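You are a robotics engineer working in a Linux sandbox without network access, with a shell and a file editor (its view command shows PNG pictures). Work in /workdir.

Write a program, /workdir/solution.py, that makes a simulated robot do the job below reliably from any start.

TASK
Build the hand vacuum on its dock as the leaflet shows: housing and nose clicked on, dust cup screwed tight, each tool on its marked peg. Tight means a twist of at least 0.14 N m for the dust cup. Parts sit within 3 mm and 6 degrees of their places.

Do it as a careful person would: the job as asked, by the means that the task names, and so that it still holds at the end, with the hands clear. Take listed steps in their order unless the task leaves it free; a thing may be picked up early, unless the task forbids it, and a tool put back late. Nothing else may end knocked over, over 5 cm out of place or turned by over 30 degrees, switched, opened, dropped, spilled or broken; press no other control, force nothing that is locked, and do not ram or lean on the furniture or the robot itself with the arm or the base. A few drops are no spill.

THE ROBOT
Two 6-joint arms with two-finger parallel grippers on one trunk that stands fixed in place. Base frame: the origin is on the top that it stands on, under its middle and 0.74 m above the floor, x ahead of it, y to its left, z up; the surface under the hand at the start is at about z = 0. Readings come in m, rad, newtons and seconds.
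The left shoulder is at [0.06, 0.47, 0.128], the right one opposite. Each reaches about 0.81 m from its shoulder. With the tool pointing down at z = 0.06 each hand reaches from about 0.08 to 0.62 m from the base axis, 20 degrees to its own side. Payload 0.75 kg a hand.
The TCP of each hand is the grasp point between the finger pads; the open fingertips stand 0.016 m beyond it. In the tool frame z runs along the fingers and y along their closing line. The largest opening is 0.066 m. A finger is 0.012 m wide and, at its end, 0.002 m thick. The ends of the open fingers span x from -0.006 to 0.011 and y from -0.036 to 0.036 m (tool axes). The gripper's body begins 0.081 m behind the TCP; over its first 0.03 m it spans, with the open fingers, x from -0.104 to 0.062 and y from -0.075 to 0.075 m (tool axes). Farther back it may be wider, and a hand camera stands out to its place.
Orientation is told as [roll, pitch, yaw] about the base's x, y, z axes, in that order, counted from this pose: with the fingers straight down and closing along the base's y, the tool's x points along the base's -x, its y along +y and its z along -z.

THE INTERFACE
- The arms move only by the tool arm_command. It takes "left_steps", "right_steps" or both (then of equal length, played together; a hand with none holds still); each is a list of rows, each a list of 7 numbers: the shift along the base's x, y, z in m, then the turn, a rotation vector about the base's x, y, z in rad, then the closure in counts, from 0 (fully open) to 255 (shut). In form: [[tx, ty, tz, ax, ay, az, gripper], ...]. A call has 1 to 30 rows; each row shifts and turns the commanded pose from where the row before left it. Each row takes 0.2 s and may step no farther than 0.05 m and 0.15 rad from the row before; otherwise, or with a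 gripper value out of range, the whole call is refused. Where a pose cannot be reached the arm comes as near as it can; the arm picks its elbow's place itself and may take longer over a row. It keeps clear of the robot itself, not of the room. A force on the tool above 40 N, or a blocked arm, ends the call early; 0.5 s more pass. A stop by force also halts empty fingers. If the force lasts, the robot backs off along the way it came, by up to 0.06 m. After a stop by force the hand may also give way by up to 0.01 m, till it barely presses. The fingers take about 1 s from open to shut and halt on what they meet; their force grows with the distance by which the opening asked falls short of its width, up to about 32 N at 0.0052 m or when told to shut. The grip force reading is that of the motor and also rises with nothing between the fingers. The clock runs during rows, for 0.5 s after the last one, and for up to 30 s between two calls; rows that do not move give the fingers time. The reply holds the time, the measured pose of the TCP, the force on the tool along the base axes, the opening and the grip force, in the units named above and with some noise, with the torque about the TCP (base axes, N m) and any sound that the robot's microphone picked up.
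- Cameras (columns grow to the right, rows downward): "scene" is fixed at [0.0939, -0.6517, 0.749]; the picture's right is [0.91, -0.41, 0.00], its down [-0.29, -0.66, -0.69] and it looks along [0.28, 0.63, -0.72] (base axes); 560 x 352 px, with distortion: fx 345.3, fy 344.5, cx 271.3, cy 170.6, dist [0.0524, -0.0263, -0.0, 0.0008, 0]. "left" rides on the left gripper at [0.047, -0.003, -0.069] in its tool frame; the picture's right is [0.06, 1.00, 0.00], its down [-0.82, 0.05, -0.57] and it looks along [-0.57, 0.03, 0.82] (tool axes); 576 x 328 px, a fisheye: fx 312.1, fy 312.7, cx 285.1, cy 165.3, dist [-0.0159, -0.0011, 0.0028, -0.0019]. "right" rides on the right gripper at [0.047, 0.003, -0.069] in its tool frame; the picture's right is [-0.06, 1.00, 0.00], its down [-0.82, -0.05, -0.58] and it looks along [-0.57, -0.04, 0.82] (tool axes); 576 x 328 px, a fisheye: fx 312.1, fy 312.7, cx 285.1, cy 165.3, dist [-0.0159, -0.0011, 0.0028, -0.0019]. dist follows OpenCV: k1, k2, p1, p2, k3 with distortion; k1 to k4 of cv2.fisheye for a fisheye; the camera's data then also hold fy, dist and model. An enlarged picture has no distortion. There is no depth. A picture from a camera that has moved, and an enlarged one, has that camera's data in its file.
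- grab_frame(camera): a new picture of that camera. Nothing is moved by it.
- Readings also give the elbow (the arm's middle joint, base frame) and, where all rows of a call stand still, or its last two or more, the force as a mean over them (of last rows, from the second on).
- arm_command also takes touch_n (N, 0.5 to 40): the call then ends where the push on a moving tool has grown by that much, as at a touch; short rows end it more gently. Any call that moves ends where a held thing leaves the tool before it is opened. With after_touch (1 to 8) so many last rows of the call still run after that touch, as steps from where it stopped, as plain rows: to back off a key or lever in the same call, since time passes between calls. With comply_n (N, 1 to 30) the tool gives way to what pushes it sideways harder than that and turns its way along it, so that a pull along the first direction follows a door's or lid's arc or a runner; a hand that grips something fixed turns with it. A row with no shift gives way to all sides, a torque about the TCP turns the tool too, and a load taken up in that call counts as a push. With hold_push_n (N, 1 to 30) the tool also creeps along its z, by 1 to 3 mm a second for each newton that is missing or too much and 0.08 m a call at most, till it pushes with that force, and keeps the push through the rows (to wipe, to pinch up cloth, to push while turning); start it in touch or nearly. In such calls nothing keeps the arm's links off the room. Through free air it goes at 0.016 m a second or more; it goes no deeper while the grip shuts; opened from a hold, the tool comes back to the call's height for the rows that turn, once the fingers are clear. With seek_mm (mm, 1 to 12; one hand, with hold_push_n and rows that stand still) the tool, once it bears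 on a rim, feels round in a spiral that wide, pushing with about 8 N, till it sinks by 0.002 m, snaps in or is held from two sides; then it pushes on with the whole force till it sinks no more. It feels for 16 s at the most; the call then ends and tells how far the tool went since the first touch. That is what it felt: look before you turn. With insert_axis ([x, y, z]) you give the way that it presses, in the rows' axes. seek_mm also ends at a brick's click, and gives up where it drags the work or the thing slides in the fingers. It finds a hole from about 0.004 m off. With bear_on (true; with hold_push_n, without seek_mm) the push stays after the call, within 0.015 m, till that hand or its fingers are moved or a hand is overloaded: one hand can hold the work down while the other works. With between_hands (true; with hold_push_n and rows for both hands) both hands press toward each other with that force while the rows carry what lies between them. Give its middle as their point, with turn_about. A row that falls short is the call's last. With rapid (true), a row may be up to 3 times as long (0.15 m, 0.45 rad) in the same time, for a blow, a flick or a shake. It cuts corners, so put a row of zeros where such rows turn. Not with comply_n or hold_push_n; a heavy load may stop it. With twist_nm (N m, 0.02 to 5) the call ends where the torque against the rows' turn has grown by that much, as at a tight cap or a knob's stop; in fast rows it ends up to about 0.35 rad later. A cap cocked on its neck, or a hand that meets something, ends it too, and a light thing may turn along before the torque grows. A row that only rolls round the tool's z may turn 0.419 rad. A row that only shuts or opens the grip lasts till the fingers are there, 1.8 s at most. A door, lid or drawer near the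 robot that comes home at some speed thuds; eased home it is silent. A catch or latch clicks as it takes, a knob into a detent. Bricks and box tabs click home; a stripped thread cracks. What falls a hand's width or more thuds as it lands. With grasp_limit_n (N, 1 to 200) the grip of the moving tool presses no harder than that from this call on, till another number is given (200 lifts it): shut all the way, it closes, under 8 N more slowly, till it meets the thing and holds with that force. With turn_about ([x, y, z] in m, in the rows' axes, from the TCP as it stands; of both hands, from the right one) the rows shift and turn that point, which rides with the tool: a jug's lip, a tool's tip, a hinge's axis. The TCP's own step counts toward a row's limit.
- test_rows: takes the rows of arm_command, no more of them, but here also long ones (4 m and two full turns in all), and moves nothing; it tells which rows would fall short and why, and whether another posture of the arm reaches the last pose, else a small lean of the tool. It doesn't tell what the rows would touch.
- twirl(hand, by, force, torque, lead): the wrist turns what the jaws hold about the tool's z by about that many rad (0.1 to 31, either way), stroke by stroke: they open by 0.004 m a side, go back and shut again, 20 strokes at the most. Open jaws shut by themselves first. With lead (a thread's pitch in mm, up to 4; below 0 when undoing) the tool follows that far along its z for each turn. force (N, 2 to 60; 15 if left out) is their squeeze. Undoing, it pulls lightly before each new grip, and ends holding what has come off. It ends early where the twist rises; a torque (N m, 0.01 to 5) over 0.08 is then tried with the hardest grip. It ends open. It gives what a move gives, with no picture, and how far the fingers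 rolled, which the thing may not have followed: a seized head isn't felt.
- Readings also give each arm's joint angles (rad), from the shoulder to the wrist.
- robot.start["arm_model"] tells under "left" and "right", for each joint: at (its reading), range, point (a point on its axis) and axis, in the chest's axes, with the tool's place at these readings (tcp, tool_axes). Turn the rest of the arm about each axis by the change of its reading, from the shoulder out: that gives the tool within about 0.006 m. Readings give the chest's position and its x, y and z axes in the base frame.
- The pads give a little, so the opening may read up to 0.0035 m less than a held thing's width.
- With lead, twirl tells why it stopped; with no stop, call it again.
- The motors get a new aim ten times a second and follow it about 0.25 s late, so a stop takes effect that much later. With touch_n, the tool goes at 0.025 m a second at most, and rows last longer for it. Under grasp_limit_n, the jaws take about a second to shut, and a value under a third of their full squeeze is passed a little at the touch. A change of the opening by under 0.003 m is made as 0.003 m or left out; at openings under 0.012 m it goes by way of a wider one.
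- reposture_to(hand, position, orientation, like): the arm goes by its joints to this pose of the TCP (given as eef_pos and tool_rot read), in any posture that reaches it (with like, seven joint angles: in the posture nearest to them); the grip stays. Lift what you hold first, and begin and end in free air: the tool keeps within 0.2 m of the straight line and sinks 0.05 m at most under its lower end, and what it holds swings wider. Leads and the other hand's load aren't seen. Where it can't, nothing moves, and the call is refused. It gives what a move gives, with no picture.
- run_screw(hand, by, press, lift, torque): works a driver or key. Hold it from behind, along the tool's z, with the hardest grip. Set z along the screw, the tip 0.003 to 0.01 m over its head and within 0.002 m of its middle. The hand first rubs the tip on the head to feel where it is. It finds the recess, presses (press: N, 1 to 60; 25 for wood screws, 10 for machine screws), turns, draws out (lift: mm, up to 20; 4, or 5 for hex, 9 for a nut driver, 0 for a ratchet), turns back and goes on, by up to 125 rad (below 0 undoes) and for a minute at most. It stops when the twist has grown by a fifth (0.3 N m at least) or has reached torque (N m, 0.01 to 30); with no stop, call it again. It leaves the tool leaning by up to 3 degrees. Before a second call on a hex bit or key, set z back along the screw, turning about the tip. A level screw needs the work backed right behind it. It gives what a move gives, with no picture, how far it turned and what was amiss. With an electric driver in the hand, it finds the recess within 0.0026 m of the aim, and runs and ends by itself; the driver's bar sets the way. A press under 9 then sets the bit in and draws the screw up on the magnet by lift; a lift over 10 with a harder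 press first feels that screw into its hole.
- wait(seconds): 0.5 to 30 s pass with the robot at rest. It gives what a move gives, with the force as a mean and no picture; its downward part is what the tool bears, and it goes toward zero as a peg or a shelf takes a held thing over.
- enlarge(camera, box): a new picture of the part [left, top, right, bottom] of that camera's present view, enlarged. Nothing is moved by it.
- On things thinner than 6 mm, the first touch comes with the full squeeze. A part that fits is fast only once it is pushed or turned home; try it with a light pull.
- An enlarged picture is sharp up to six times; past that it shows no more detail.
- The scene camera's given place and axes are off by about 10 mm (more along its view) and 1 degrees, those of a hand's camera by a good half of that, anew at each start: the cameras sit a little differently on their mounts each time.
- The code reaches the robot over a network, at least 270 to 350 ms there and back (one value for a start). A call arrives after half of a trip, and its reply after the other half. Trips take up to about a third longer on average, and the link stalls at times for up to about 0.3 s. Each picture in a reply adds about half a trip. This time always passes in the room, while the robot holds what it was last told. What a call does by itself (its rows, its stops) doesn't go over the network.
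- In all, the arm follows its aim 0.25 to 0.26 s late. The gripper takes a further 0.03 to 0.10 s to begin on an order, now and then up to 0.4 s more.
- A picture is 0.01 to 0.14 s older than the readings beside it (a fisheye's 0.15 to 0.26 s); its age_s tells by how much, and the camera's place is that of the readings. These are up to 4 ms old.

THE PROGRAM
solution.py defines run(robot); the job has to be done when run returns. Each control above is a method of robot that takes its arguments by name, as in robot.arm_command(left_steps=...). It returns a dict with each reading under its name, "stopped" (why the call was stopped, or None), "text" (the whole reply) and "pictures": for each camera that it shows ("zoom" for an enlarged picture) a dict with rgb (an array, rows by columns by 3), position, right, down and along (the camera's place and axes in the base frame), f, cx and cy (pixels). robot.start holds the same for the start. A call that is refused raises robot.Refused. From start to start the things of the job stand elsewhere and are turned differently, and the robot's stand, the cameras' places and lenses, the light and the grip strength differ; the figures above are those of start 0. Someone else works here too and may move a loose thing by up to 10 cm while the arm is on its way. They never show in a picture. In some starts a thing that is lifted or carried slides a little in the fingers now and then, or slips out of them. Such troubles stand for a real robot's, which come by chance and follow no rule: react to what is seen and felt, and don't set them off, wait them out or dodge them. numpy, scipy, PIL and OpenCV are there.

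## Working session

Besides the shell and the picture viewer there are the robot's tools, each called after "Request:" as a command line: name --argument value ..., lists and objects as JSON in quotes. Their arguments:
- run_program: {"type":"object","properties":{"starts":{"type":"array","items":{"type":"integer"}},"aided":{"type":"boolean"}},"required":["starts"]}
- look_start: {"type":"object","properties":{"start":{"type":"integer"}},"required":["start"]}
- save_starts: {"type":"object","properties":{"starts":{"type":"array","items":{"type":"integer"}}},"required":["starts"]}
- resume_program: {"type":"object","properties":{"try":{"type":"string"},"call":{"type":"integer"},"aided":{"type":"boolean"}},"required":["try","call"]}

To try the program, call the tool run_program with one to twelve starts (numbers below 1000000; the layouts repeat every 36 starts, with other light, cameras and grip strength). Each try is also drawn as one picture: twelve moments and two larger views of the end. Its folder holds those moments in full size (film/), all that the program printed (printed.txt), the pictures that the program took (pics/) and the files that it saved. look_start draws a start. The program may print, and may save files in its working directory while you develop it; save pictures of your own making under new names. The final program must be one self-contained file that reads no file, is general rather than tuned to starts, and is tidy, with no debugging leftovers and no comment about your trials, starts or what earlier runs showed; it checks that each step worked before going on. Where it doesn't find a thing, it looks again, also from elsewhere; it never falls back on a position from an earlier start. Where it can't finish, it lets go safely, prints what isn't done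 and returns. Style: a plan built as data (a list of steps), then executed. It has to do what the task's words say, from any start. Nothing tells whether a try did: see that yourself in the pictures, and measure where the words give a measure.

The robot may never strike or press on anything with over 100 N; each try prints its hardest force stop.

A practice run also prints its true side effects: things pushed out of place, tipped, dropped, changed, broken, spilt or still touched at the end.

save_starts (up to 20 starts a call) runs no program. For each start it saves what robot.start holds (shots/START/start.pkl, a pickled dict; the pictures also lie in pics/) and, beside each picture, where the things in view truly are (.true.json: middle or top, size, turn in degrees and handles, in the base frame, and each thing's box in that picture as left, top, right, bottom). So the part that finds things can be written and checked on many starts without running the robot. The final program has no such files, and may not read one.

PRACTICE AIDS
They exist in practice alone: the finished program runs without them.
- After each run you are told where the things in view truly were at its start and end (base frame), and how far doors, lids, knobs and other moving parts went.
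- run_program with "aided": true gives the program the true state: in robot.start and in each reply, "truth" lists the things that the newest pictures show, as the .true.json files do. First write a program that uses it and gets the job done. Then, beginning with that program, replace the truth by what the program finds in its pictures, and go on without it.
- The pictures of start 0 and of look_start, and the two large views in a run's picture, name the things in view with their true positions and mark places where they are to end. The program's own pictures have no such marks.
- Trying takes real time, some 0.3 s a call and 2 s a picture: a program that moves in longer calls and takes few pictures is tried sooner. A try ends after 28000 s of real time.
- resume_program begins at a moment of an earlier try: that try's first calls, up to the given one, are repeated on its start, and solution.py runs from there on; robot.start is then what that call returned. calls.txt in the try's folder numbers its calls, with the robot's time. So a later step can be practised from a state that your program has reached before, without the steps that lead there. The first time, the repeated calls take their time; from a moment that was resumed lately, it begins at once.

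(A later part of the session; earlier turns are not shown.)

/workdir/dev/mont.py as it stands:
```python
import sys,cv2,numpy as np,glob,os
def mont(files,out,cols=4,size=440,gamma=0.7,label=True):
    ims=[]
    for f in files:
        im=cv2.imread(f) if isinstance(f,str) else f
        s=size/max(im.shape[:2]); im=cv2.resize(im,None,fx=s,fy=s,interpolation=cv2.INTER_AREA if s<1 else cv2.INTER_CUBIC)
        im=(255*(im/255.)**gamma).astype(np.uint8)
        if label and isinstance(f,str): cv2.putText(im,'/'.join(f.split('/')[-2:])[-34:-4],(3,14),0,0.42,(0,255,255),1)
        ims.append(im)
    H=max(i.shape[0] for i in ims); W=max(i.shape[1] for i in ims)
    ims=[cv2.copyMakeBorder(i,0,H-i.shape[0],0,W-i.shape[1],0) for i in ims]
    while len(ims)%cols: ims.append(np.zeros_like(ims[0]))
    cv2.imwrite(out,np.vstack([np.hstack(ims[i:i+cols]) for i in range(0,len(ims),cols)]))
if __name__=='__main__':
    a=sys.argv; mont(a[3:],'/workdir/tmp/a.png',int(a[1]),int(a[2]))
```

Request:
run_program --starts '[144,145,147,148,152,153,154,155,157,158,159,160]'

```text
start 144: the program ran to its end; ended at 1276 s after 600 calls; force stops 0; side effects: none; picture: runs/025_start144/film.png
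truly, at the start (base frame, m): charging dock middle [0.374, -0.01, 0.029], turned 107.0 degrees; battery handle middle [0.205, 0.148, 0.047], turned -112.0 degrees; fan motor middle [0.245, 0.273, 0.032], turned -54.0 degrees; foam filter middle [0.413, 0.167, 0.023], turned -151.0 degrees; pleated filter middle [0.339, 0.391, 0.015], turned -177.0 degrees; mesh shroud middle [0.234, -0.055, 0.038], turned 13.0 degrees; slot nozzle middle [0.465, -0.173, 0.055], turned -172.0 degrees; dusting brush middle [0.479, -0.287, 0.038], turned 177.0 degrees; wide nozzle middle [0.448, -0.362, 0.041], turned 59.0 degrees; motor housing middle [0.424, 0.263, 0.037], turned -27.0 degrees; dust cup middle [0.256, -0.392, 0.037], turned 170.0 degrees; nose cone middle [0.291, -0.306, 0.03], turned 12.0 degrees; hand vacuum board middle [0.335, -0.03, 0.006], turned -90.0 degrees; hand vacuum leaflet middle [0.611, -0.027, 0.133], turned -90.0 degrees
truly, at the end (base frame, m): charging dock middle [0.374, -0.01, 0.029], turned 107.0 degrees; battery handle middle [0.394, -0.073, 0.063], turned -145.0 degrees; fan motor middle [0.394, -0.074, 0.106], turned 159.0 degrees; foam filter middle [0.394, -0.074, 0.145], turned -144.0 degrees; pleated filter middle [0.394, -0.073, 0.174], turned -28.0 degrees; mesh shroud middle [0.393, -0.074, 0.172], turned -61.0 degrees; slot nozzle middle [0.367, -0.011, 0.071], turned 107.0 degrees; dusting brush middle [0.353, 0.032, 0.054], turned 44.0 degrees; wide nozzle middle [0.339, 0.075, 0.057], turned 107.0 degrees; motor housing middle [0.394, -0.073, 0.127], turned 61.0 degrees; dust cup middle [0.394, -0.073, 0.178], turned 87.0 degrees; nose cone middle [0.394, -0.073, 0.227], turned 67.0 degrees
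LEFT 0 [] ['the left arm was stopped: stopped in row 7 (left hand): the h', 'the slot nozzle or its place is not where it should be seen']

start 145: the program ran to its end; ended at 1145 s after 552 calls; force stops 0; side effects: none; picture: runs/025_start145/film.png
truly, at the start (base frame, m): charging dock middle [0.315, -0.03, 0.029], turned -90.0 degrees; battery handle middle [0.219, 0.001, 0.047], turned -165.0 degrees; fan motor middle [0.234, 0.211, 0.032], turned -166.0 degrees; foam filter middle [0.449, 0.08, 0.023], turned 28.0 degrees; pleated filter middle [0.373, 0.324, 0.03], turned -74.0 degrees; mesh shroud middle [0.244, -0.409, 0.038], turned -70.0 degrees; slot nozzle middle [0.43, -0.197, 0.055], turned 100.0 degrees; dusting brush middle [0.462, -0.361, 0.038], turned 21.0 degrees; wide nozzle middle [0.393, -0.418, 0.041], turned -30.0 degrees; motor housing middle [0.445, 0.34, 0.037], turned 14.0 degrees; dust cup middle [0.212, -0.275, 0.037], turned 173.0 degrees; nose cone middle [0.305, -0.31, 0.03], turned 55.0 degrees; hand vacuum board middle [0.335, -0.03, 0.006], turned -90.0 degrees; hand vacuum leaflet middle [0.615, 0.017, 0.133], turned -90.0 degrees
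truly, at the end (base frame, m): charging dock middle [0.315, -0.03, 0.029], turned -90.0 degrees; battery handle middle [0.315, 0.035, 0.063], turned -146.0 degrees; fan motor middle [0.315, 0.035, 0.106], turned 144.0 degrees; foam filter middle [0.315, 0.035, 0.145], turned 8.0 degrees; pleated filter middle [0.315, 0.035, 0.174], turned -74.0 degrees; mesh shroud middle [0.314, 0.035, 0.172], turned 166.0 degrees; slot nozzle middle [0.324, -0.031, 0.071], turned 90.0 degrees; dusting brush middle [0.323, -0.076, 0.054], turned 51.0 degrees; wide nozzle middle [0.323, -0.121, 0.057], turned 89.0 degrees; motor housing middle [0.315, 0.035, 0.127], turned 37.0 degrees; dust cup middle [0.315, 0.035, 0.178], turned 72.0 degrees; nose cone middle [0.315, 0.035, 0.227], turned 45.0 degrees
LEFT 0 [] ['something holds the right arm back', 'the right arm was stopped: stopped in row 12 (right hand): th']

start 147: the program ran to its end; ended at 1112 s after 547 calls; force stops 0; side effects: none; picture: runs/025_start147/film.png
truly, at the start (base frame, m): charging dock middle [0.413, -0.026, 0.029], turned 73.0 degrees; battery handle middle [0.181, 0.2, 0.047], turned 134.0 degrees; fan motor middle [0.23, 0.314, 0.032], turned 140.0 degrees; foam filter middle [0.442, 0.179, 0.023], turned 177.0 degrees; pleated filter middle [0.485, 0.296, 0.03], turned 90.0 degrees; mesh shroud middle [0.128, -0.131, 0.021], turned -90.0 degrees; slot nozzle middle [0.352, -0.217, 0.055], turned -59.0 degrees; dusting brush middle [0.596, -0.362, 0.017], turned -107.0 degrees; wide nozzle middle [0.287, -0.24, 0.041], turned -155.0 degrees; motor housing middle [0.312, 0.191, 0.037], turned -65.0 degrees; dust cup middle [0.198, -0.285, 0.037], turned 127.0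 degrees; nose cone middle [0.337, -0.322, 0.03], turned -112.0 degrees; hand vacuum board middle [0.335, -0.03, 0.006], turned -90.0 degrees; hand vacuum leaflet middle [0.605, -0.03, 0.133], turned -90.0 degrees
truly, at the end (base frame, m): charging dock middle [0.413, -0.026, 0.029], turned 73.0 degrees; battery handle middle [0.393, -0.088, 0.063], turned 69.0 degrees; fan motor middle [0.392, -0.088, 0.106], turned -148.0 degrees; foam filter middle [0.393, -0.088, 0.145], turned -154.0 degrees; pleated filter middle [0.393, -0.088, 0.174], turned 3.0 degrees; mesh shroud middle [0.393, -0.088, 0.172], turned 138.0 degrees; slot nozzle middle [0.406, -0.022, 0.071], turned -108.0 degrees; dusting brush middle [0.42, 0.021, 0.054], turned 168.0 degrees; wide nozzle middle [0.433, 0.064, 0.057], turned -108.0 degrees; motor housing middle [0.393, -0.088, 0.127], turned 130.0 degrees; dust cup middle [0.393, -0.088, 0.178], turned -6.0 degrees; nose cone middle [0.393, -0.088, 0.227], turned -139.0 degrees
truly, parts that move: teal card box right side turns from 90 (shut) to 0 (open) degrees: 0 at the start, 0 to 0 on the way, 0 at the end
LEFT 0 [] []

start 148: the program ran to its end; ended at 1136 s after 555 calls; force stops 0; side effects: none; picture: runs/025_start148/film.png
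truly, at the start (base frame, m): charging dock middle [0.344, -0.036, 0.029], turned 177.0 degrees; battery handle middle [0.211, 0.111, 0.047], turned 17.0 degrees; fan motor middle [0.258, 0.373, 0.032], turned 52.0 degrees; foam filter middle [0.321, 0.137, 0.023], turned 9.0 degrees; pleated filter middle [0.42, 0.397, 0.03], turned -105.0 degrees; mesh shroud middle [0.262, -0.185, 0.038], turned 75.0 degrees; slot nozzle middle [0.423, -0.139, 0.055], turned -14.0 degrees; dusting brush middle [0.389, -0.233, 0.038], turned 36.0 degrees; wide nozzle middle [0.475, -0.334, 0.041], turned -147.0 degrees; motor housing middle [0.447, 0.33, 0.037], turned 123.0 degrees; dust cup middle [0.177, -0.249, 0.037], turned 162.0 degrees; nose cone middle [0.299, -0.333, 0.03], turned 13.0 degrees; hand vacuum board middle [0.335, 0.02, 0.006], turned -90.0 degrees; hand vacuum leaflet middle [0.61, 0.027, 0.133], turned -89.0 degrees
truly, at the end (base frame, m): charging dock middle [0.344, -0.036, 0.029], turned 177.0 degrees; battery handle middle [0.41, -0.04, 0.063], turned 94.0 degrees; fan motor middle [0.41, -0.04, 0.106], turned -47.0 degrees; foam filter middle [0.409, -0.04, 0.145], turned -57.0 degrees; pleated filter middle [0.41, -0.04, 0.174], turned -116.0 degrees; mesh shroud middle [0.41, -0.04, 0.172], turned 113.0 degrees; slot nozzle middle [0.343, -0.044, 0.071], turned 176.0 degrees; dusting brush middle [0.298, -0.042, 0.054], turned -58.0 degrees; wide nozzle middle [0.252, -0.039, 0.057], turned -3.0 degrees; motor housing middle [0.41, -0.04, 0.127], turned 72.0 degrees; dust cup middle [0.41, -0.04, 0.178], turned 77.0 degrees; nose cone middle [0.41, -0.04, 0.227], turned 126.0 degrees
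LEFT 0 [] ['the right arm was stopped: stopped in row 6 (right hand): the']

start 152: the program ran to its end; ended at 1119 s after 536 calls; force stops 0; side effects: none; picture: runs/025_start152/film.png
truly, at the start (base frame, m): charging dock middle [0.395, -0.037, 0.029], turned -98.0 degrees; battery handle middle [0.205, -0.084, 0.047], turned -84.0 degrees; fan motor middle [0.201, -0.009, 0.032], turned 18.0 degrees; foam filter middle [0.365, 0.17, 0.023], turned -90.0 degrees; pleated filter middle [0.302, 0.151, 0.03], turned 0.0 degrees; mesh shroud middle [0.199, 0.069, 0.038], turned -23.0 degrees; slot nozzle middle [0.32, -0.228, 0.055], turned 130.0 degrees; dusting brush middle [0.645, -0.311, 0.017], turned 91.0 degrees; wide nozzle middle [0.371, -0.329, 0.041], turned -48.0 degrees; motor housing middle [0.49, 0.224, 0.037], turned -113.0 degrees; dust cup middle [0.209, -0.321, 0.037], turned -133.0 degrees; nose cone middle [0.374, -0.415, 0.03], turned -142.0 degrees; hand vacuum board middle [0.335, -0.03, 0.006], turned -90.0 degrees; hand vacuum leaflet middle [0.605, -0.03, 0.133], turned -90.0 degrees
truly, at the end (base frame, m): charging dock middle [0.395, -0.037, 0.029], turned -98.0 degrees; battery handle middle [0.405, 0.028, 0.063], turned -54.0 degrees; fan motor middle [0.405, 0.028, 0.106], turned -54.0 degrees; foam filter middle [0.406, 0.028, 0.145], turned -44.0 degrees; pleated filter middle [0.405, 0.028, 0.174], turned -19.0 degrees; mesh shroud middle [0.405, 0.027, 0.172], turned -61.0 degrees; slot nozzle middle [0.402, -0.04, 0.071], turned -98.0 degrees; dusting brush middle [0.397, -0.084, 0.054], turned 43.0 degrees; wide nozzle middle [0.39, -0.129, 0.057], turned 82.0 degrees; motor housing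 middle [0.405, 0.028, 0.127], turned 56.0 degrees; dust cup middle [0.405, 0.028, 0.178], turned 95.0 degrees; nose cone middle [0.405, 0.028, 0.227], turned -140.0 degrees
LEFT 0 [] []

start 153: the program ran to its end; ended at 1153 s after 554 calls; force stops 0; side effects: none; picture: runs/025_start153/film.png
truly, at the start (base frame, m): charging dock middle [0.393, -0.026, 0.029], turned 118.0 degrees; battery handle middle [0.204, 0.134, 0.047], turned -94.0 degrees; fan motor middle [0.211, 0.068, 0.032], turned -16.0 degrees; foam filter middle [0.438, 0.146, 0.023], turned -64.0 degrees; pleated filter middle [0.403, 0.3, 0.03], turned -113.0 degrees; mesh shroud middle [0.23, -0.206, 0.038], turned -171.0 degrees; slot nozzle middle [0.469, -0.229, 0.055], turned -44.0 degrees; dusting brush middle [0.668, -0.376, 0.017], turned 50.0 degrees; wide nozzle middle [0.489, -0.288, 0.041], turned 61.0 degrees; motor housing middle [0.477, 0.268, 0.037], turned -113.0 degrees; dust cup middle [0.206, -0.351, 0.037], turned -73.0 degrees; nose cone middle [0.377, -0.3, 0.03], turned -8.0 degrees; hand vacuum board middle [0.335, -0.03, 0.006], turned -90.0 degrees; hand vacuum leaflet middle [0.605, -0.03, 0.133], turned -90.0 degrees
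truly, at the end (base frame, m): charging dock middle [0.393, -0.026, 0.029], turned 118.0 degrees; battery handle middle [0.424, -0.084, 0.063], turned -175.0 degrees; fan motor middle [0.423, -0.085, 0.106], turned -38.0 degrees; foam filter middle [0.423, -0.084, 0.145], turned -102.0 degrees; pleated filter middle [0.424, -0.084, 0.174], turned -96.0 degrees; mesh shroud middle [0.424, -0.084, 0.172], turned -131.0 degrees; slot nozzle middle [0.385, -0.028, 0.071], turned -65.0 degrees; dusting brush middle [0.364, 0.012, 0.054], turned -158.0 degrees; wide nozzle middle [0.342, 0.052, 0.057], turned 118.0 degrees; motor housing middle [0.424, -0.084, 0.127], turned -81.0 degrees; dust cup middle [0.424, -0.084, 0.178], turned 122.0 degrees; nose cone middle [0.424, -0.084, 0.227], turned 50.0 degrees
truly, parts that move: teal card box right side turns from 90 (shut) to 0 (open) degrees: 0 at the start, 0 to 0 on the way, 0 at the end; teal card box right front ear turns from 90 (shut) to 0 (open) degrees: -0 at the start, -0 to -0 on the way, -0 at the end; teal card box right back ear turns from 90 (shut) to 0 (open) degrees: 0 at the start, 0 to 0 on the way, 0 at the end; teal card box right lid wing turns from 90 (shut) to 0 (open) degrees: 0 at the start, 0 to 0 on the way, 0 at the end
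LEFT 0 [] []

start 154: the program ran to its end; ended at 1543 s after 774 calls; force stops 0; side effects: none; picture: runs/025_start154/film.png
truly, at the start (base frame, m): charging dock middle [0.404, 0.031, 0.029], turned -91.0 degrees; battery handle middle [0.208, 0.117, 0.047], turned 126.0 degrees; fan motor middle [0.266, 0.315, 0.032], turned 146.0 degrees; foam filter middle [0.445, -0.153, 0.023], turned 151.0 degrees; pleated filter middle [0.447, 0.265, 0.03], turned -178.0 degrees; mesh shroud middle [0.235, -0.191, 0.038], turned 102.0 degrees; slot nozzle middle [0.327, -0.189, 0.055], turned 30.0 degrees; dusting brush middle [0.486, -0.345, 0.038], turned -38.0 degrees; wide nozzle middle [0.322, -0.306, 0.041], turned 101.0 degrees; motor housing middle [0.39, 0.378, 0.031], turned 0.0 degrees; dust cup middle [0.221, -0.334, 0.037], turned -42.0 degrees; nose cone middle [0.35, -0.389, 0.03], turned -155.0 degrees; hand vacuum board middle [0.335, -0.03, 0.006], turned -90.0 degrees; hand vacuum leaflet middle [0.605, -0.03, 0.133], turned -90.0 degrees
truly, at the end (base frame, m): charging dock middle [0.404, 0.031, 0.029], turned -91.0 degrees; battery handle middle [0.404, 0.096, 0.063], turned 135.0 degrees; fan motor middle [0.404, 0.096, 0.106], turned 75.0 degrees; foam filter middle [0.404, 0.096, 0.145], turned 111.0 degrees; pleated filter middle [0.403, 0.096, 0.174], turned -100.0 degrees; mesh shroud middle [0.404, 0.097, 0.172], turned 171.0 degrees; slot nozzle middle [0.412, 0.03, 0.071], turned -92.0 degrees; dusting brush middle [0.412, -0.015, 0.054], turned 118.0 degrees; wide nozzle middle [0.411, -0.061, 0.057], turned -90.0 degrees; motor housing middle [0.404, 0.096, 0.127], turned -102.0 degrees; dust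 cup middle [0.404, 0.096, 0.178], turned 103.0 degrees; nose cone middle [0.404, 0.096, 0.227], turned -164.0 degrees
LEFT 0 [] ['the right arm was stopped: stopped in row 9 (right hand): the', 'the foam filter or its place is not where it should be seen', 'the foam filter is nowhere to be seen', 'the foam filter is nowhere to be seen']

start 155: the program ran to its end; ended at 1268 s after 599 calls; force stops 0; side effects: none; picture: runs/025_start155/film.png
truly, at the start (base frame, m): charging dock middle [0.359, -0.146, 0.029], turned -178.0 degrees; battery handle middle [0.2, -0.035, 0.047], turned 141.0 degrees; fan motor middle [0.247, 0.289, 0.032], turned 25.0 degrees; foam filter middle [0.458, 0.149, 0.023], turned 37.0 degrees; pleated filter middle [0.346, 0.236, 0.03], turned -110.0 degrees; mesh shroud middle [0.189, -0.2, 0.038], turned 36.0 degrees; slot nozzle middle [0.41, 0.092, 0.055], turned -136.0 degrees; dusting brush middle [0.464, -0.458, 0.017], turned -179.0 degrees; wide nozzle middle [0.33, -0.407, 0.041], turned -17.0 degrees; motor housing middle [0.376, 0.323, 0.037], turned -110.0 degrees; dust cup middle [0.258, -0.316, 0.037], turned 45.0 degrees; nose cone middle [0.447, -0.268, 0.03], turned -117.0 degrees; hand vacuum board middle [0.335, -0.03, 0.006], turned -90.0 degrees; hand vacuum leaflet middle [0.61, -0.028, 0.133], turned -89.0 degrees
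truly, at the end (base frame, m): charging dock middle [0.359, -0.146, 0.029], turned -178.0 degrees; battery handle middle [0.424, -0.143, 0.063], turned 90.0 degrees; fan motor middle [0.424, -0.143, 0.106], turned 73.0 degrees; foam filter middle [0.425, -0.143, 0.145], turned 46.0 degrees; pleated filter middle [0.425, -0.143, 0.174], turned -44.0 degrees; mesh shroud middle [0.425, -0.143, 0.172], turned 152.0 degrees; slot nozzle middle [0.358, -0.153, 0.071], turned -177.0 degrees; dusting brush middle [0.313, -0.155, 0.054], turned -71.0 degrees; wide nozzle middle [0.268, -0.157, 0.057], turned 4.0 degrees; motor housing middle [0.424, -0.143, 0.127], turned 124.0 degrees; dust cup middle [0.424, -0.143, 0.178], turned -60.0 degrees; nose cone middle [0.424, -0.143, 0.227], turned -167.0 degrees
LEFT 0 [] ['the mesh shroud is no longer where it was', 'the right arm was stopped: stopped in row 19 (right hand): th']

start 157: the program ran to its end; ended at 1011 s after 506 calls; force stops 0; side effects: none; picture: runs/025_start157/film.png
truly, at the start (base frame, m): charging dock middle [0.315, -0.03, 0.029], turned -90.0 degrees; battery handle middle [0.189, 0.148, 0.047], turned -29.0 degrees; fan motor middle [0.2, -0.063, 0.032], turned -28.0 degrees; foam filter middle [0.403, 0.064, 0.023], turned -162.0 degrees; pleated filter middle [0.482, 0.248, 0.03], turned -98.0 degrees; mesh shroud middle [0.193, 0.015, 0.038], turned -107.0 degrees; slot nozzle middle [0.463, -0.034, 0.055], turned 54.0 degrees; dusting brush middle [0.314, -0.314, 0.038], turned -124.0 degrees; wide nozzle middle [0.429, -0.312, 0.041], turned 71.0 degrees; motor housing middle [0.352, 0.282, 0.037], turned 34.0 degrees; dust cup middle [0.239, -0.374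, 0.037], turned 154.0 degrees; nose cone middle [0.354, -0.412, 0.03], turned -115.0 degrees; hand vacuum board middle [0.335, -0.03, 0.006], turned -90.0 degrees; hand vacuum leaflet middle [0.607, -0.074, 0.133], turned -90.0 degrees
truly, at the end (base frame, m): charging dock middle [0.315, -0.03, 0.029], turned -90.0 degrees; battery handle middle [0.315, 0.036, 0.063], turned -1.0 degrees; fan motor middle [0.315, 0.037, 0.106], turned -69.0 degrees; foam filter middle [0.315, 0.036, 0.145], turned -160.0 degrees; pleated filter middle [0.314, 0.036, 0.174], turned -160.0 degrees; mesh shroud middle [0.314, 0.036, 0.172], turned -136.0 degrees; slot nozzle middle [0.323, -0.031, 0.071], turned 93.0 degrees; dusting brush middle [0.323, -0.076, 0.054], turned 5.0 degrees; wide nozzle middle [0.323, -0.121, 0.057], turned 90.0 degrees; motor housing middle [0.315, 0.036, 0.127], turned 78.0 degrees; dust cup middle [0.315, 0.036, 0.178], turned 106.0 degrees; nose cone middle [0.315, 0.036, 0.227], turned -136.0 degrees
LEFT 0 [] []

start 158: the program ran to its end; ended at 1419 s after 655 calls; force stops 0; side effects: none; picture: runs/025_start158/film.png
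truly, at the start (base frame, m): charging dock middle [0.343, -0.05, 0.029], turned 88.0 degrees; battery handle middle [0.133, 0.188, 0.025], turned 87.0 degrees; fan motor middle [0.258, 0.35, 0.032], turned 127.0 degrees; foam filter middle [0.404, 0.177, 0.023], turned 151.0 degrees; pleated filter middle [0.374, 0.259, 0.03], turned 11.0 degrees; mesh shroud middle [0.222, -0.057, 0.038], turned -77.0 degrees; slot nozzle middle [0.447, 0.046, 0.055], turned 133.0 degrees; dusting brush middle [0.432, -0.25, 0.038], turned 138.0 degrees; wide nozzle middle [0.311, -0.351, 0.041], turned 76.0 degrees; motor housing middle [0.471, 0.315, 0.037], turned 19.0 degrees; dust cup middle [0.187, -0.225, 0.037], turned -115.0 degrees; nose cone middle [0.426, -0.429, 0.027], turned -133.0 degrees; hand vacuum board middle [0.335, -0.03, 0.006], turned -90.0 degrees; hand vacuum leaflet middle [0.605, -0.03, 0.133], turned -90.0 degrees
truly, at the end (base frame, m): charging dock middle [0.343, -0.05, 0.029], turned 88.0 degrees; battery handle middle [0.34, -0.114, 0.063], turned -97.0 degrees; fan motor middle [0.34, -0.114, 0.106], turned 13.0 degrees; foam filter middle [0.339, -0.114, 0.145], turned 146.0 degrees; pleated filter middle [0.34, -0.115, 0.174], turned 21.0 degrees; mesh shroud middle [0.34, -0.114, 0.172], turned -88.0 degrees; slot nozzle middle [0.336, -0.048, 0.071], turned 89.0 degrees; dusting brush middle [0.337, -0.002, 0.054], turned -173.0 degrees; wide nozzle middle [0.338, 0.042, 0.057], turned -93.0 degrees; motor housing middle [0.34, -0.114, 0.127], turned 82.0 degrees; dust cup middle [0.34, -0.114, 0.178], turned 136.0 degrees; nose cone middle [0.34, -0.114, 0.227], turned 28.0 degrees
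LEFT 0 [] ['the dusting brush is no longer where it was', 'the right arm was stopped: stopped in row 5 (right hand): the', 'the right arm was stopped: stopped in row 17 (right hand): th']

start 159: the program ran to its end; ended at 1089 s after 518 calls; force stops 0; side effects: none; picture: runs/025_start159/film.png
truly, at the start (base frame, m): charging dock middle [0.305, -0.014, 0.029], turned -91.0 degrees; battery handle middle [0.192, 0.318, 0.047], turned -172.0 degrees; fan motor middle [0.174, 0.104, 0.032], turned -160.0 degrees; foam filter middle [0.319, 0.154, 0.023], turned -166.0 degrees; pleated filter middle [0.378, 0.36, 0.03], turned 44.0 degrees; mesh shroud middle [0.228, -0.383, 0.038], turned 8.0 degrees; slot nozzle middle [0.443, 0.058, 0.055], turned -121.0 degrees; dusting brush middle [0.676, -0.351, 0.017], turned -32.0 degrees; wide nozzle middle [0.316, -0.382, 0.041], turned 126.0 degrees; motor housing middle [0.453, 0.318, 0.037], turned -77.0 degrees; dust cup middle [0.228, -0.229, 0.037], turned 49.0 degrees; nose cone middle [0.425, -0.272, 0.03], turned -3.0 degrees; hand vacuum board middle [0.325, -0.014, 0.006], turned -91.0 degrees; hand vacuum leaflet middle [0.613, -0.043, 0.133], turned -90.0 degrees
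truly, at the end (base frame, m): charging dock middle [0.305, -0.014, 0.029], turned -90.0 degrees; battery handle middle [0.306, 0.052, 0.063], turned -112.0 degrees; fan motor middle [0.306, 0.052, 0.106], turned -119.0 degrees; foam filter middle [0.306, 0.052, 0.145], turned 151.0 degrees; pleated filter middle [0.306, 0.052, 0.174], turned 31.0 degrees; mesh shroud middle [0.306, 0.052, 0.172], turned -42.0 degrees; slot nozzle middle [0.313, -0.015, 0.071], turned -91.0 degrees; dusting brush middle [0.313, -0.06, 0.054], turned -154.0 degrees; wide nozzle middle [0.313, -0.106, 0.057], turned -90.0 degrees; motor housing middle [0.306, 0.052, 0.127], turned 7.0 degrees; dust cup middle [0.306, 0.052, 0.178], turned 82.0 degrees; nose cone middle [0.306, 0.052, 0.227], turned 69.0 degrees
LEFT 0 [] []

start 160: the program ran to its end; ended at 1115 s after 572 calls; force stops 0; side effects: none; picture: runs/025_start160/film.png
truly, at the start (base frame, m): charging dock middle [0.332, 0.009, 0.029], turned 172.0 degrees; battery handle middle [0.182, 0.218, 0.047], turned -137.0 degrees; fan motor middle [0.257, 0.117, 0.032], turned 27.0 degrees; foam filter middle [0.304, -0.092, 0.023], turned 175.0 degrees; pleated filter middle [0.416, 0.301, 0.03], turned -126.0 degrees; mesh shroud middle [0.134, -0.147, 0.021], turned -90.0 degrees; slot nozzle middle [0.419, -0.097, 0.055], turned 41.0 degrees; dusting brush middle [0.414, -0.336, 0.038], turned 127.0 degrees; wide nozzle middle [0.448, -0.401, 0.041], turned 119.0 degrees; motor housing middle [0.355, 0.33, 0.037], turned -147.0 degrees; dust cup middle [0.215, -0.217, 0.037], turned 171.0 degrees; nose cone middle [0.336, -0.408, 0.03], turned 120.0 degrees; hand vacuum board middle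 [0.335, -0.03, 0.006], turned -90.0 degrees; hand vacuum leaflet middle [0.607, 0.045, 0.133], turned -90.0 degrees
truly, at the end (base frame, m): charging dock middle [0.332, 0.01, 0.029], turned 172.0 degrees; battery handle middle [0.397, 0.001, 0.063], turned 175.0 degrees; fan motor middle [0.397, 0.001, 0.106], turned 59.0 degrees; foam filter middle [0.397, 0.001, 0.145], turned -157.0 degrees; pleated filter middle [0.397, 0.001, 0.174], turned 156.0 degrees; mesh shroud middle [0.397, 0.001, 0.172], turned 30.0 degrees; slot nozzle middle [0.33, 0.002, 0.071], turned -11.0 degrees; dusting brush middle [0.285, 0.009, 0.054], turned -172.0 degrees; wide nozzle middle [0.24, 0.015, 0.057], turned 173.0 degrees; motor housing middle [0.397, 0.001, 0.127], turned 161.0 degrees; dust cup middle [0.397, 0.001, 0.178], turned 1.0 degrees; nose cone middle [0.397, 0.001, 0.227], turned 92.0 degrees
LEFT 0 [] []
```

```bash
cd /workdir; for s in 144 145 148 154 155 158; do echo "== $s"; grep -n "TROUBLE\|NOT IN PLACE\|!! arm_command" runs/025_start$s/log.txt | cut -c1-260; done; grep -h "survey check" runs/025_*/log.txt | cut -c1-200; grep -h "peak MB" runs/025_*/log.txt
```

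```text
== 144
153:  99   225   81   !! arm_command stopped in row 7 (left hand): the held thing left the tool; the commanded pose is now the measured one {'heard': 'thud', 'stopped in row 7 (left hand)': 'the held thing left the tool; the commanded pose is now the measured 
154:  99   225   81 ##### TROUBLE the left arm was stopped: stopped in row 7 (left hand): the held thing left the tool; the commanded pose is now the measured one
272: 192   424  102   !! arm_command None {'heard': 'snap'}
556: 447   926  133   !! arm_command None {'heard': 'snap'}
586: 469   972  139 ##### TROUBLE the slot nozzle or its place is not where it should be seen
== 145
212: 149   324   87   !! arm_command None {'heard': 'snap'}
374: 281   590  108 ##### TROUBLE something holds the right arm back
475: 385   796  117   !! arm_command stopped in row 12 (right hand): the held thing left the tool; the commanded pose is now the measured one {'heard': 'thud', 'stopped in row 12 (right hand)': 'the held thing left the tool; the commanded pose is now the measu
476: 385   796  117 ##### TROUBLE the right arm was stopped: stopped in row 12 (right hand): the held thing left the tool; the commanded pose is now the measured one
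542: 441   905  125   !! arm_command None {'heard': 'snap'}
== 148
238: 172   382  104   !! arm_command None {'heard': 'snap'}
479: 389   796  130   !! arm_command stopped in row 6 (right hand): the held thing left the tool; the commanded pose is now the measured one {'stopped in row 6 (right hand)': 'the held thing left the tool; the commanded pose is now the measured one'}
480: 389   796  130 ##### TROUBLE the right arm was stopped: stopped in row 6 (right hand): the held thing left the tool; the commanded pose is now the measured one
543: 443   898  139   !! arm_command None {'heard': 'snap'}
== 154
235: 177   378   89   !! arm_command None {'heard': 'snap'}
256: 195   411   91   !! arm_command stopped in row 9 (right hand): the held thing left the tool; the commanded pose is now the measured one {'heard': 'thud', 'stopped in row 9 (right hand)': 'the held thing left the tool; the commanded pose is now the measure
257: 195   411   91 ##### TROUBLE the right arm was stopped: stopped in row 9 (right hand): the held thing left the tool; the commanded pose is now the measured one
325: 245   508  101 ##### TROUBLE the foam filter or its place is not where it should be seen
346: 259   536  105 ##### NOT IN PLACE foam filter False
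419: 314   628  130 ##### TROUBLE the foam filter is nowhere to be seen
440: 327   666  136 ##### NOT IN PLACE foam filter False
518: 382   762  161 ##### TROUBLE the foam filter is nowhere to be seen
539: 395   799  166 ##### NOT IN PLACE foam filter True
828: 659  1295  196   !! arm_command None {'heard': 'snap'}
== 155
227: 157   352   85   !! arm_command None {'heard': 'snap'}
318: 226   490   96 ##### TROUBLE the mesh shroud is no longer where it was
534: 425   880  120   !! arm_command None {'heard': 'snap'}
629: 502  1043  133   !! arm_command stopped in row 19 (right hand): the held thing left the tool; the commanded pose is now the measured one {'stopped in row 19 (right hand)': 'the held thing left the tool; the commanded pose is now the measured one'}
630: 502  1043  133 ##### TROUBLE the right arm was stopped: stopped in row 19 (right hand): the held thing left the tool; the commanded pose is now the measured one
== 158
242: 183   431   90   !! arm_command None {'heard': 'snap'}
519: 428   910  122   !! arm_command None {'heard': 'snap'}
568: 468   986  129 ##### TROUBLE the dusting brush is no longer where it was
605: 495  1044  136   !! arm_command stopped in row 5 (right hand): the held thing left the tool; the commanded pose is now the measured one {'stopped in row 5 (right hand)': 'the held thing left the tool; the commanded pose is now the measured one'}
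606: 495  1044  136 ##### TROUBLE the right arm was stopped: stopped in row 5 (right hand): the held thing left the tool; the commanded pose is now the measured one
682: 556  1180  149   !! arm_command stopped in row 17 (right hand): the held thing left the tool; the commanded pose is now the measured one {'heard': 'thud', 'stopped in row 17 (right hand)': 'the held thing left the tool; the commanded pose is now the measu
683: 556  1180  149 ##### TROUBLE the right arm was stopped: stopped in row 17 (right hand): the held thing left the tool; the commanded pose is now the measured one
  54   102   72 survey check []
  54   103   68 survey check []
  54    98   65 survey check []
  54   104   81 survey check []
  54   101   76 survey check []
  54   105   64 survey check []
  54   104   65 survey check []
  54   105   64 survey check ['motor housing off 16 mm -2 deg']
  54   100   77 survey check []
  54   106   62 survey check ['motor housing off 17 mm 0 deg']
  54   105   64 survey check []
  56   102   66 survey check []
 599  1271  164 peak MB 722
 551  1138  147 peak MB 666
 546  1107  147 peak MB 755
 554  1131  164 peak MB 676
 535  1114  157 peak MB 586
 553  1148  141 peak MB 715
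 773  1538  217 peak MB 606
 598  1263  153 peak MB 757
 505  1007  153 peak MB 721
 654  1414  168 peak MB 779
 517  1084  144 peak MB 663
 571  1110  140 peak MB 693
```

```bash
cd /workdir; grep -v "follow\|kept\|checkpoint\|  spot\|stops so far\|settle" runs/025_start154/log.txt | awk '/put the foam/{f=1} f{print} /put the pleated/{exit}' | cut -c1-230 | head -110
```

```text
 180   382   89 ===== put the foam filter on the motor housing
 180   382   89   !! reset left
 186   394   89 look foam filter [('foam', 35, 0.96, 0), ('foam', 34, 0.93, 176), ('foam', 34, 0.93, 180), ('foam', 16, 0.49, 90), ('foam', 15, 0.48, 90), ('foam', 11, 0.34, 90)]
 186   394   90   fit [[0.64 0.69]] [ 0.4415 -0.1576  0.0208] 0.2
 186   394   90 plan 0.74 right tilt 45 direct
 189   399   90 reach foam filter right score 0.67 share 0.99 [ 0.1  0.9  0.5 -0.1  0.2  0. ]
 192   405   90   shut 0.0335 for 0.037 3.7
 194   407   90   in hand 0.55 moved [-3.  -0.2 -1.9 -0.3  0.2  0.1] width 0.0328
 194   407   90   over 0.77
 195   411   91   !! arm_command stopped in row 9 (right hand): the held thing left the tool; the commanded pose is now the measured one {'heard': 'thud', 'stopped in row 9 (right hand)': 'the held thing left the tool; the command
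 195   411   91 ##### TROUBLE the right arm was stopped: stopped in row 9 (right hand): the held thing left the tool; the commanded pose is now the measured one
 198   417   91   !! reset right
 200   421   91   !! reset left
 205   429   92 dock again [[0.52 0.55]] [-0.   1.  -0.6  0.   0.1 -0. ]
 209   436   93   compare [[0.55, 0.49], [0.58, 0.51]] base moved [-0.1 -1.3  0.4] lean 0.2
 209   436   93    error [-0.3 -0.   0.1] lean 0.4 yaw 0.0
 209   436   93 ===== put the foam filter on the motor housing
 214   448   95 look foam filter [('nose', 13, 0.28, 126), ('nose', 13, 0.29, 123), ('nose', 7, 0.11, 4), ('nose', 5, 0.11, 125), ('nose', 5, 0.1, 176), ('nose', 5, 0.1, 129)]
 214   448   96   fit [[0.05 0.32]] [ 0.4222 -0.0406  0.0362] 122.9
 218   458   97 search foam filter None [(array([ 0.4135, -0.15  ,  0.0224]), np.float64(0.9210873669473864))]
 222   466   98 look foam filter [('foam', 35, 0.96, 180), ('foam', 35, 0.96, 180), ('foam', 34, 0.94, 0), ('foam', 16, 0.49, 90), ('foam', 14, 0.4, 90), ('foam', 14, 0.4, 90)]
 222   466   98   fit [[0.64 0.57]] [ 0.4117 -0.1506  0.0209] 179.7
 222   466   98 plan 0.83 right tilt 52 direct
 225   474   98 reach foam filter right score 0.59 share 0.96 [-0.1 -0.1 -0.2  0.2  0.  -0. ]
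 229   482   98   shut 0.0304 for 0.037 7.5
 231   485   98   in hand 0.51 moved [-1.9 -0.   2.9 -0.4  0.4  0.1] width 0.0293
 231   485   98   over 0.39
 236   494   99   in hand 0.51 moved [ 0.  -0.1  0.3  0.7  0.3  0.6] width 0.0293
 236   494  100   compare [[0.47, 0.33], [0.48, 0.47]] base moved [ 0.8  0.3 -0.9] lean 0.3
 236   494  100    error [-0.5 -0.6 47.1] lean 0.1 yaw 69.1
 237   497  100     sink 23.5 off [-0.2 -0.  25.3  0.  -0.2 -0.7] [ 0.01 -0.08  1.   -0.03  0.04  0.04]
 238   499  100     sink 15.7 off [-0.4  0.5 19.8  0.1 -0.  -0.8] [-0.75 -1.56  1.58 -0.05  0.02  0.  ]
 239   501  100     sink 7.8 off [-0.3  2.  13.8  0.7  0.  -0.8] [1.16 1.25 4.27 0.01 0.02 0.02]
 240   503  100     sink 0.0 off [-0.3  2.1  6.9  0.9 -0.2 -0.8] [ 1.02  1.5   4.12  0.05  0.03 -0.05]
 241   504  100   short 6.9 
 245   508  100   compare [[0.38, 0.2], [0.4, 0.04]] base moved [-0.  -0.5  0.2] lean 0.5
 245   508  101   compare [[0.38, 0.2], [0.41, 0.04]] base moved [ 0.  -0.6  0.2] lean 0.7
 245   508  101   compare [[0.41, 0.19], [0.22, 0.2]] base moved [  2.2 -15.   -2. ] lean 2.6
 245   508  101 ##### TROUBLE the foam filter or its place is not where it should be seen
 245   508  101    at [('carry_out', 2163), ('put', 2302), ('put_on', 2328), ('inspect', 2353), ('sits', 2220), ('measure', 2201), ('compare', 1906)]
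 245   508  101   !! reset right
 251   520  102 dock again [[0.53 0.54]] [-0.7  0.5  0.3 -0.   0.2 -0.1]
 255   528  103   compare [[0.21, 0.11], [0.43, 0.44]] base moved [-0.9 -1.6  2.8] lean 0.3
 255   528  103   compare [[0.26, 0.05], [0.48, 0.47]] base moved [ 0.1 -1.2  1.8] lean 0.0
 255   528  103   compare [[0.25, 0.05], [0.49, 0.48]] base moved [ 0.4 -1.   1.4] lean 0.2
 259   536  104   compare [[0.17, 0.13], [0.45, 0.44]] base moved [0.2 0.5 1.3] lean 0.2
 259   536  104   compare [[0.19, 0.09], [0.49, 0.46]] base moved [-0.  -0.5  0.4] lean 0.2
 259   536  105   compare [[0.19, 0.09], [0.49, 0.46]] base moved [-0.1 -0.6  0.3] lean 0.3
 259   536  105 ##### NOT IN PLACE foam filter False
 263   544  106   compare [[0.44, 0.44], [0.55, 0.6]] base moved [ 0.1 -0.5  1.2] lean 0.3
 263   544  106    error [-0.2  0.1  0.1] lean 0.4 yaw -0.0
 263   544  106 ===== put the foam filter on the motor housing
 288   582  118 search foam filter 1.25 []
 314   628  130 search foam filter 0.9 []
 314   628  130 ##### TROUBLE the foam filter is nowhere to be seen
 314   628  130    at [('carry_out', 2163), ('put', 2300), ('fetch', 2288), ('find', 1850)]
 319   649  131 dock again [[0.52 0.56]] [-1.2 -0.1 -0.5 -0.1  0.2 -0.1]
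 323   657  133   compare [[0.14, 0.12], [0.39, 0.12]] base moved [-0.1 -1.   2.4] lean 0.2
 323   657  133   compare [[0.16, 0.07], [0.37, 0.41]] base moved [-0.6 -1.3  3.4] lean 0.4
 323   657  134   compare [[0.16, 0.07], [0.38, 0.42]] base moved [-0.4 -1.1  2.9] lean 0.3
 327   666  135   compare [[0.26, 0.13], [0.49, 0.11]] base moved [ 1.3  0.4 -1. ] lean 0.7
 327   666  136   compare [[0.26, 0.13], [0.49, 0.11]] base moved [ 1.2  0.4 -1. ] lean 0.7
 327   666  136   compare [[0.25, 0.14], [0.5, 0.12]] base moved [ 1.3  0.5 -1. ] lean 0.7
 327   666  136 ##### NOT IN PLACE foam filter False
 331   676  138   compare [[0.42, 0.43], [0.54, 0.57]] base moved [ 0.3 -0.1  0.5] lean 0.2
 331   676  138    error [-0.2  0.1  0.1] lean 0.3 yaw -0.0
 331   676  138 ===== put the foam filter on the motor housing
 356   713  150 search foam filter 1.25 []
 382   762  161 search foam filter 0.9 []
 382   762  161 ##### TROUBLE the foam filter is nowhere to be seen
 382   762  161    at [('carry_out', 2163), ('put', 2300), ('fetch', 2288), ('find', 1850)]
 387   782  162 dock again [[0.58 0.53]] [ 0.7  0.7 -0.8 -0.1 -0.   0.1]
 391   790  164   compare [[0.16, 0.27], [0.33, 0.12]] base moved [-0.9  0.2  2.8] lean 0.3
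 391   790  164   compare [[0.18, 0.18], [0.37, 0.13]] base moved [-0.4 -0.5  1.7] lean 0.1
 391   790  165   compare [[0.18, 0.14], [0.37, 0.13]] base moved [-0.2 -0.7  1.5] lean 0.2
 395   799  166   compare [[0.54, 0.62], [0.52, 0.52]] base moved [-0.1 -1.3  0.9] lean 0.2
 395   799  166    error [ 0.1  0.1 29.5] lean 23.9 yaw -0.9
 395   799  166 ##### NOT IN PLACE foam filter True
 395   799  166 ===== put the foam filter on the motor housing
 399   808  167 look foam filter [('foam', 33, 0.92, 22), ('foam', 13, 0.5, 95), ('foam', 13, 0.39, 58), ('foam', 13, 0.49, 93), ('foam', 13, 0.5, 70), ('foam', 13, 0.5, 90)]
 399   808  167   fit [[0.47 0.6 ]] [0.3996 0.0942 0.1741] 23.8
 399   808  167 plan 0.42 left tilt 30 direct
 402   815  167 reach foam filter left score 0.57 share 0.92 [-1.2 -0.3  0.  -0.  -0.1 -0. ]
 407   825  167   shut 0.0347 for 0.037 9.0
 409   828  168   in hand 0.55 moved [ 1.3 -0.7  2.1 -0.3  1.1  0.5] width 0.0371
 409   828  168   over 0.15
 414   837  168   in hand 0.51 moved [ 0.2 -0.  -0.  -0.1  0.   0. ] width 0.0371
 414   837  168   compare [[0.51, 0.47], [0.46, 0.54]] base moved [-0.7  1.3 -0.2] lean 0.3
 414   837  168    error [ 0.8 -1.  44.6] lean 0.3 yaw -30.0
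 415   840  168     sink 23.5 off [ 0.8 -0.5 23.6  0.2 -0.5 -0.1] [ 0.95 -1.18  0.72  0.    0.09  0.04]
 416   841  168     sink 15.7 off [ 0.7 -0.4 18.4  0.  -0.6 -0.2] [ 0.91 -1.05  0.76  0.    0.04  0.02]
 417   843  168     sink 7.8 off [ 1.2 -0.   9.2  0.2 -0.7 -0.2] [ 0.14 -0.38  0.9   0.03  0.07 -0.01]
 418   845  168     sink 0.0 off [ 0.2 -0.2  2.7 -0.1 -0.7 -0.2] [ 0.64 -0.64  0.61  0.03  0.05 -0.01]
 419   846  168   short 2.7 
 423   850  169   compare [[0.46, 0.44], [0.41, 0.52]] base moved [ 0.1 -0.5  1. ] lean 0.1
 423   850  169    error [-0.3  0.4 -0.3] lean 0.3 yaw -30.2
 423   850  169 ===== put the pleated filter on the motor housing
```

```bash
cd /workdir; ls runs/025_start154/ | grep "foam.*jpg" | tr '\n' ' '; python3 dev/mont.py 4 330 $(ls runs/025_start154/v*own_foam*.jpg runs/025_start154/v*side_foam*.jpg | sort | head -16)
```

```text
v059_look_foam_filter.jpg v060_look_foam_filter.jpg v061_take_foam_filter.jpg v062_hand_foam_filter.jpg v067_look_foam_filter.jpg v068_look_foam_filter.jpg v071_look_foam_filter.jpg v072_look_foam_filter.jpg v073_take_foam_filter.jpg v074_hand_foam_filter.jpg v075_hand_foam_filter.jpg v076_own_foam_filter.jpg v077_side_foam_filter.jpg v078_own_foam_filter.jpg v079_side_foam_filter.jpg v082_own_foam_filter.jpg v083_side_foam_filter.jpg v084_own_foam_filter.jpg v085_side_foam_filter.jpg v114_own_foam_filter.jpg v115_side_foam_filter.jpg v116_own_foam_filter.jpg v117_side_foam_filter.jpg v146_own_foam_filter.jpg v147_side_foam_filter.jpg v148_own_foam_filter.jpg v149_side_foam_filter.jpg v150_look_foam_filter.jpg v151_look_foam_filter.jpg v152_take_foam_filter.jpg v153_hand_foam_filter.jpg v154_hand_foam_filter.jpg v155_own_foam_filter.jpg v156_side_foam_filter.jpg v157_own_foam_filter.jpg v158_side_foam_filter.jpg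 
```

View /workdir/tmp/a.png

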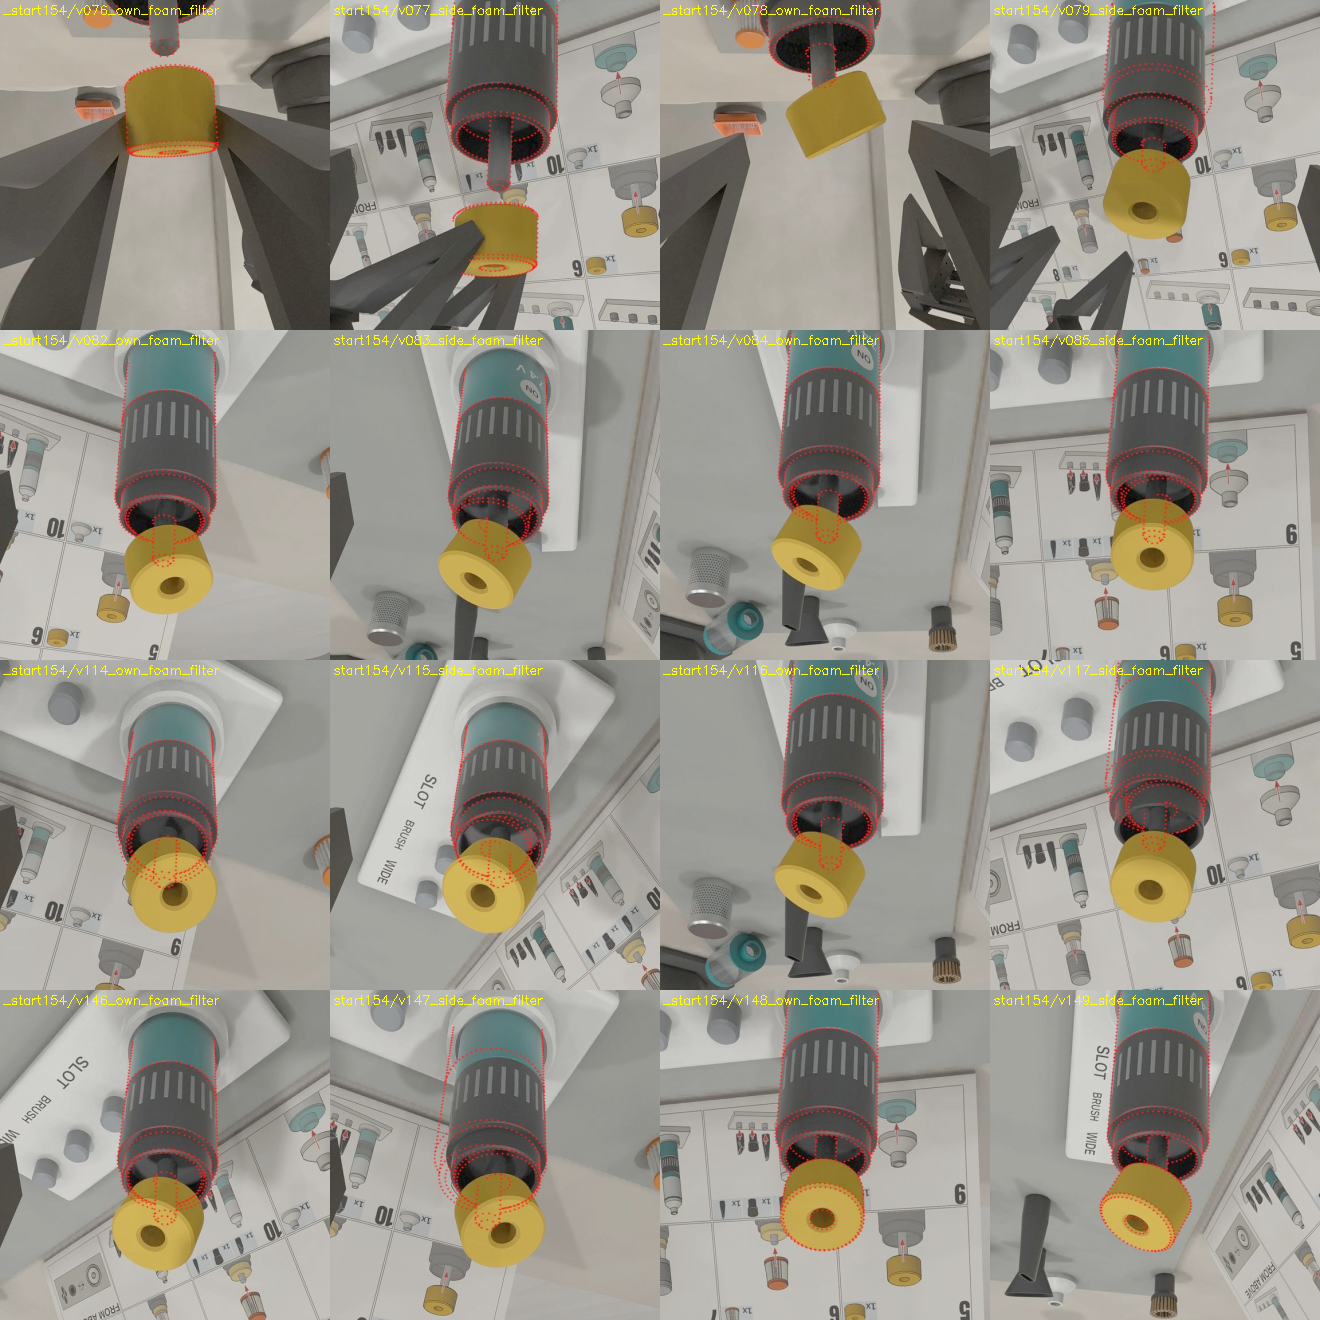

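```bash
cd /workdir; for d in runs/017_* runs/022_* runs/025_*; do awk -v d=$d '/===== put the foam/{f=1} /===== put the pleated/{f=0} f&&/  shut /{printf "%s shut %s F %s", d, $5, $8} f&&/in hand/{printf " w %s", $NF} f&&/  short /{printf " short %s\n", $5} f&&/TROUBLE/{printf " TROUBLE\n"}' $d/log.txt; done | cut -c6-120
```

```text
017_start73 shut 0.0337 F 3.3 w 0.0331 w 0.0331 short -0.7
017_start74 shut 0.0328 F 3.3 w 0.0328 w 0.0328 short 8.9
0328 w 0.0328 short 2.5
017_start76 shut 0.0342 F 1.3 w 0.0304 w 0.0304 short 3.3
017_start79 shut 0.0313 F 13.0 w 0.0295 w 0.0295 w 0.0295 short 6.5
0302 TROUBLE
0302 w 0.0302 TROUBLE
0302 w 0.0302runs/017_start79 shut 0.0339 F 3.3 w 0.0328 w 0.0328 short 7.5
0361 short 0.8
017_start81 shut 0.0343 F 1.7 TROUBLE
017_start81 shut 0.0343 F 2.2 w 0.0304 w 0.0304 short 4.9
017_start84 shut 0.0346 F 1.4 w 0.0312 w 0.0312 short 1.2
017_start86 shut 0.0333 F 2.7 w 0.0329 w 0.0329 short -1.0
022_start110 shut 0.0344 F 2.3 w 0.0314 w 0.0314 short 4.8
022_start113 shut 0.0309 F 5.4 w 0.0302 w 0.0302 short -0.9
022_start114 shut 0.0348 F 8.6 w 0.0328 w 0.0328 short 2.0
022_start115 shut 0.0336 F 1.3 w 0.0336 w 0.0336 short 3.0
022_start120 shut 0.0341 F 1.9 w 0.0324 w 0.0324 short -0.5
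022_start133 shut 0.0298 F 7.1 TROUBLE
022_start133 shut 0.0319 F 1.2 w 0.0298 w 0.0298 short 1.7
022_start134 shut 0.0338 F 1.3 w 0.0276 w 0.0288 short 2.4
022_start135 shut 0.0324 F 1.1 w 0.0327 w 0.0327 short -0.7
022_start136 shut 0.0342 F 6.5 w 0.0328 w 0.0328 short -0.7
022_start137 shut 0.0347 F 1.4 w 0.0307 w 0.0307 short 2.5
022_start140 shut 0.0351 F 7.7 w 0.0289 w 0.0293 short -0.5
022_start143 shut 0.0344 F 6.9 w 0.0326 w 0.0326 short -0.5
025_start144 shut 0.0344 F 0.0 w 0.0319 w 0.0319 short -0.2
025_start145 shut 0.0343 F 7.3 w 0.0318 w 0.0318 short 3.3
025_start147 shut 0.0342 F 0.7 w 0.0303 w 0.0303 short 1.2
025_start148 shut 0.0343 F 1.1 w 0.033 w 0.033 short -0.4
025_start152 shut 0.034 F 5.2 w 0.0329 w 0.0329 short -1.5
025_start153 shut 0.0345 F 1.6 w 0.0296 w 0.0296 short 1.6
025_start154 shut 0.0335 F 3.7 w 0.0328 TROUBLE
025_start154 shut 0.0304 F 7.5 w 0.0293 w 0.0293 short 6.9
BLE
BLE
BLE
025_start154 shut 0.0347 F 9.0 w 0.0371 w 0.0371 short 2.7
025_start155 shut 0.0339 F 4.2 w 0.033 w 0.033 short 5.6
025_start157 shut 0.0347 F 6.1 w 0.0315 w 0.0315 short 0.7
025_start158 shut 0.0317 F 6.8 w 0.0304 w 0.03 short 1.6
025_start159 shut 0.0338 F 2.1 w 0.0291 w 0.0291 short -0.4
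025_start160 shut 0.0343 F 7.4 w 0.0327 w 0.0327 short 4.0
```

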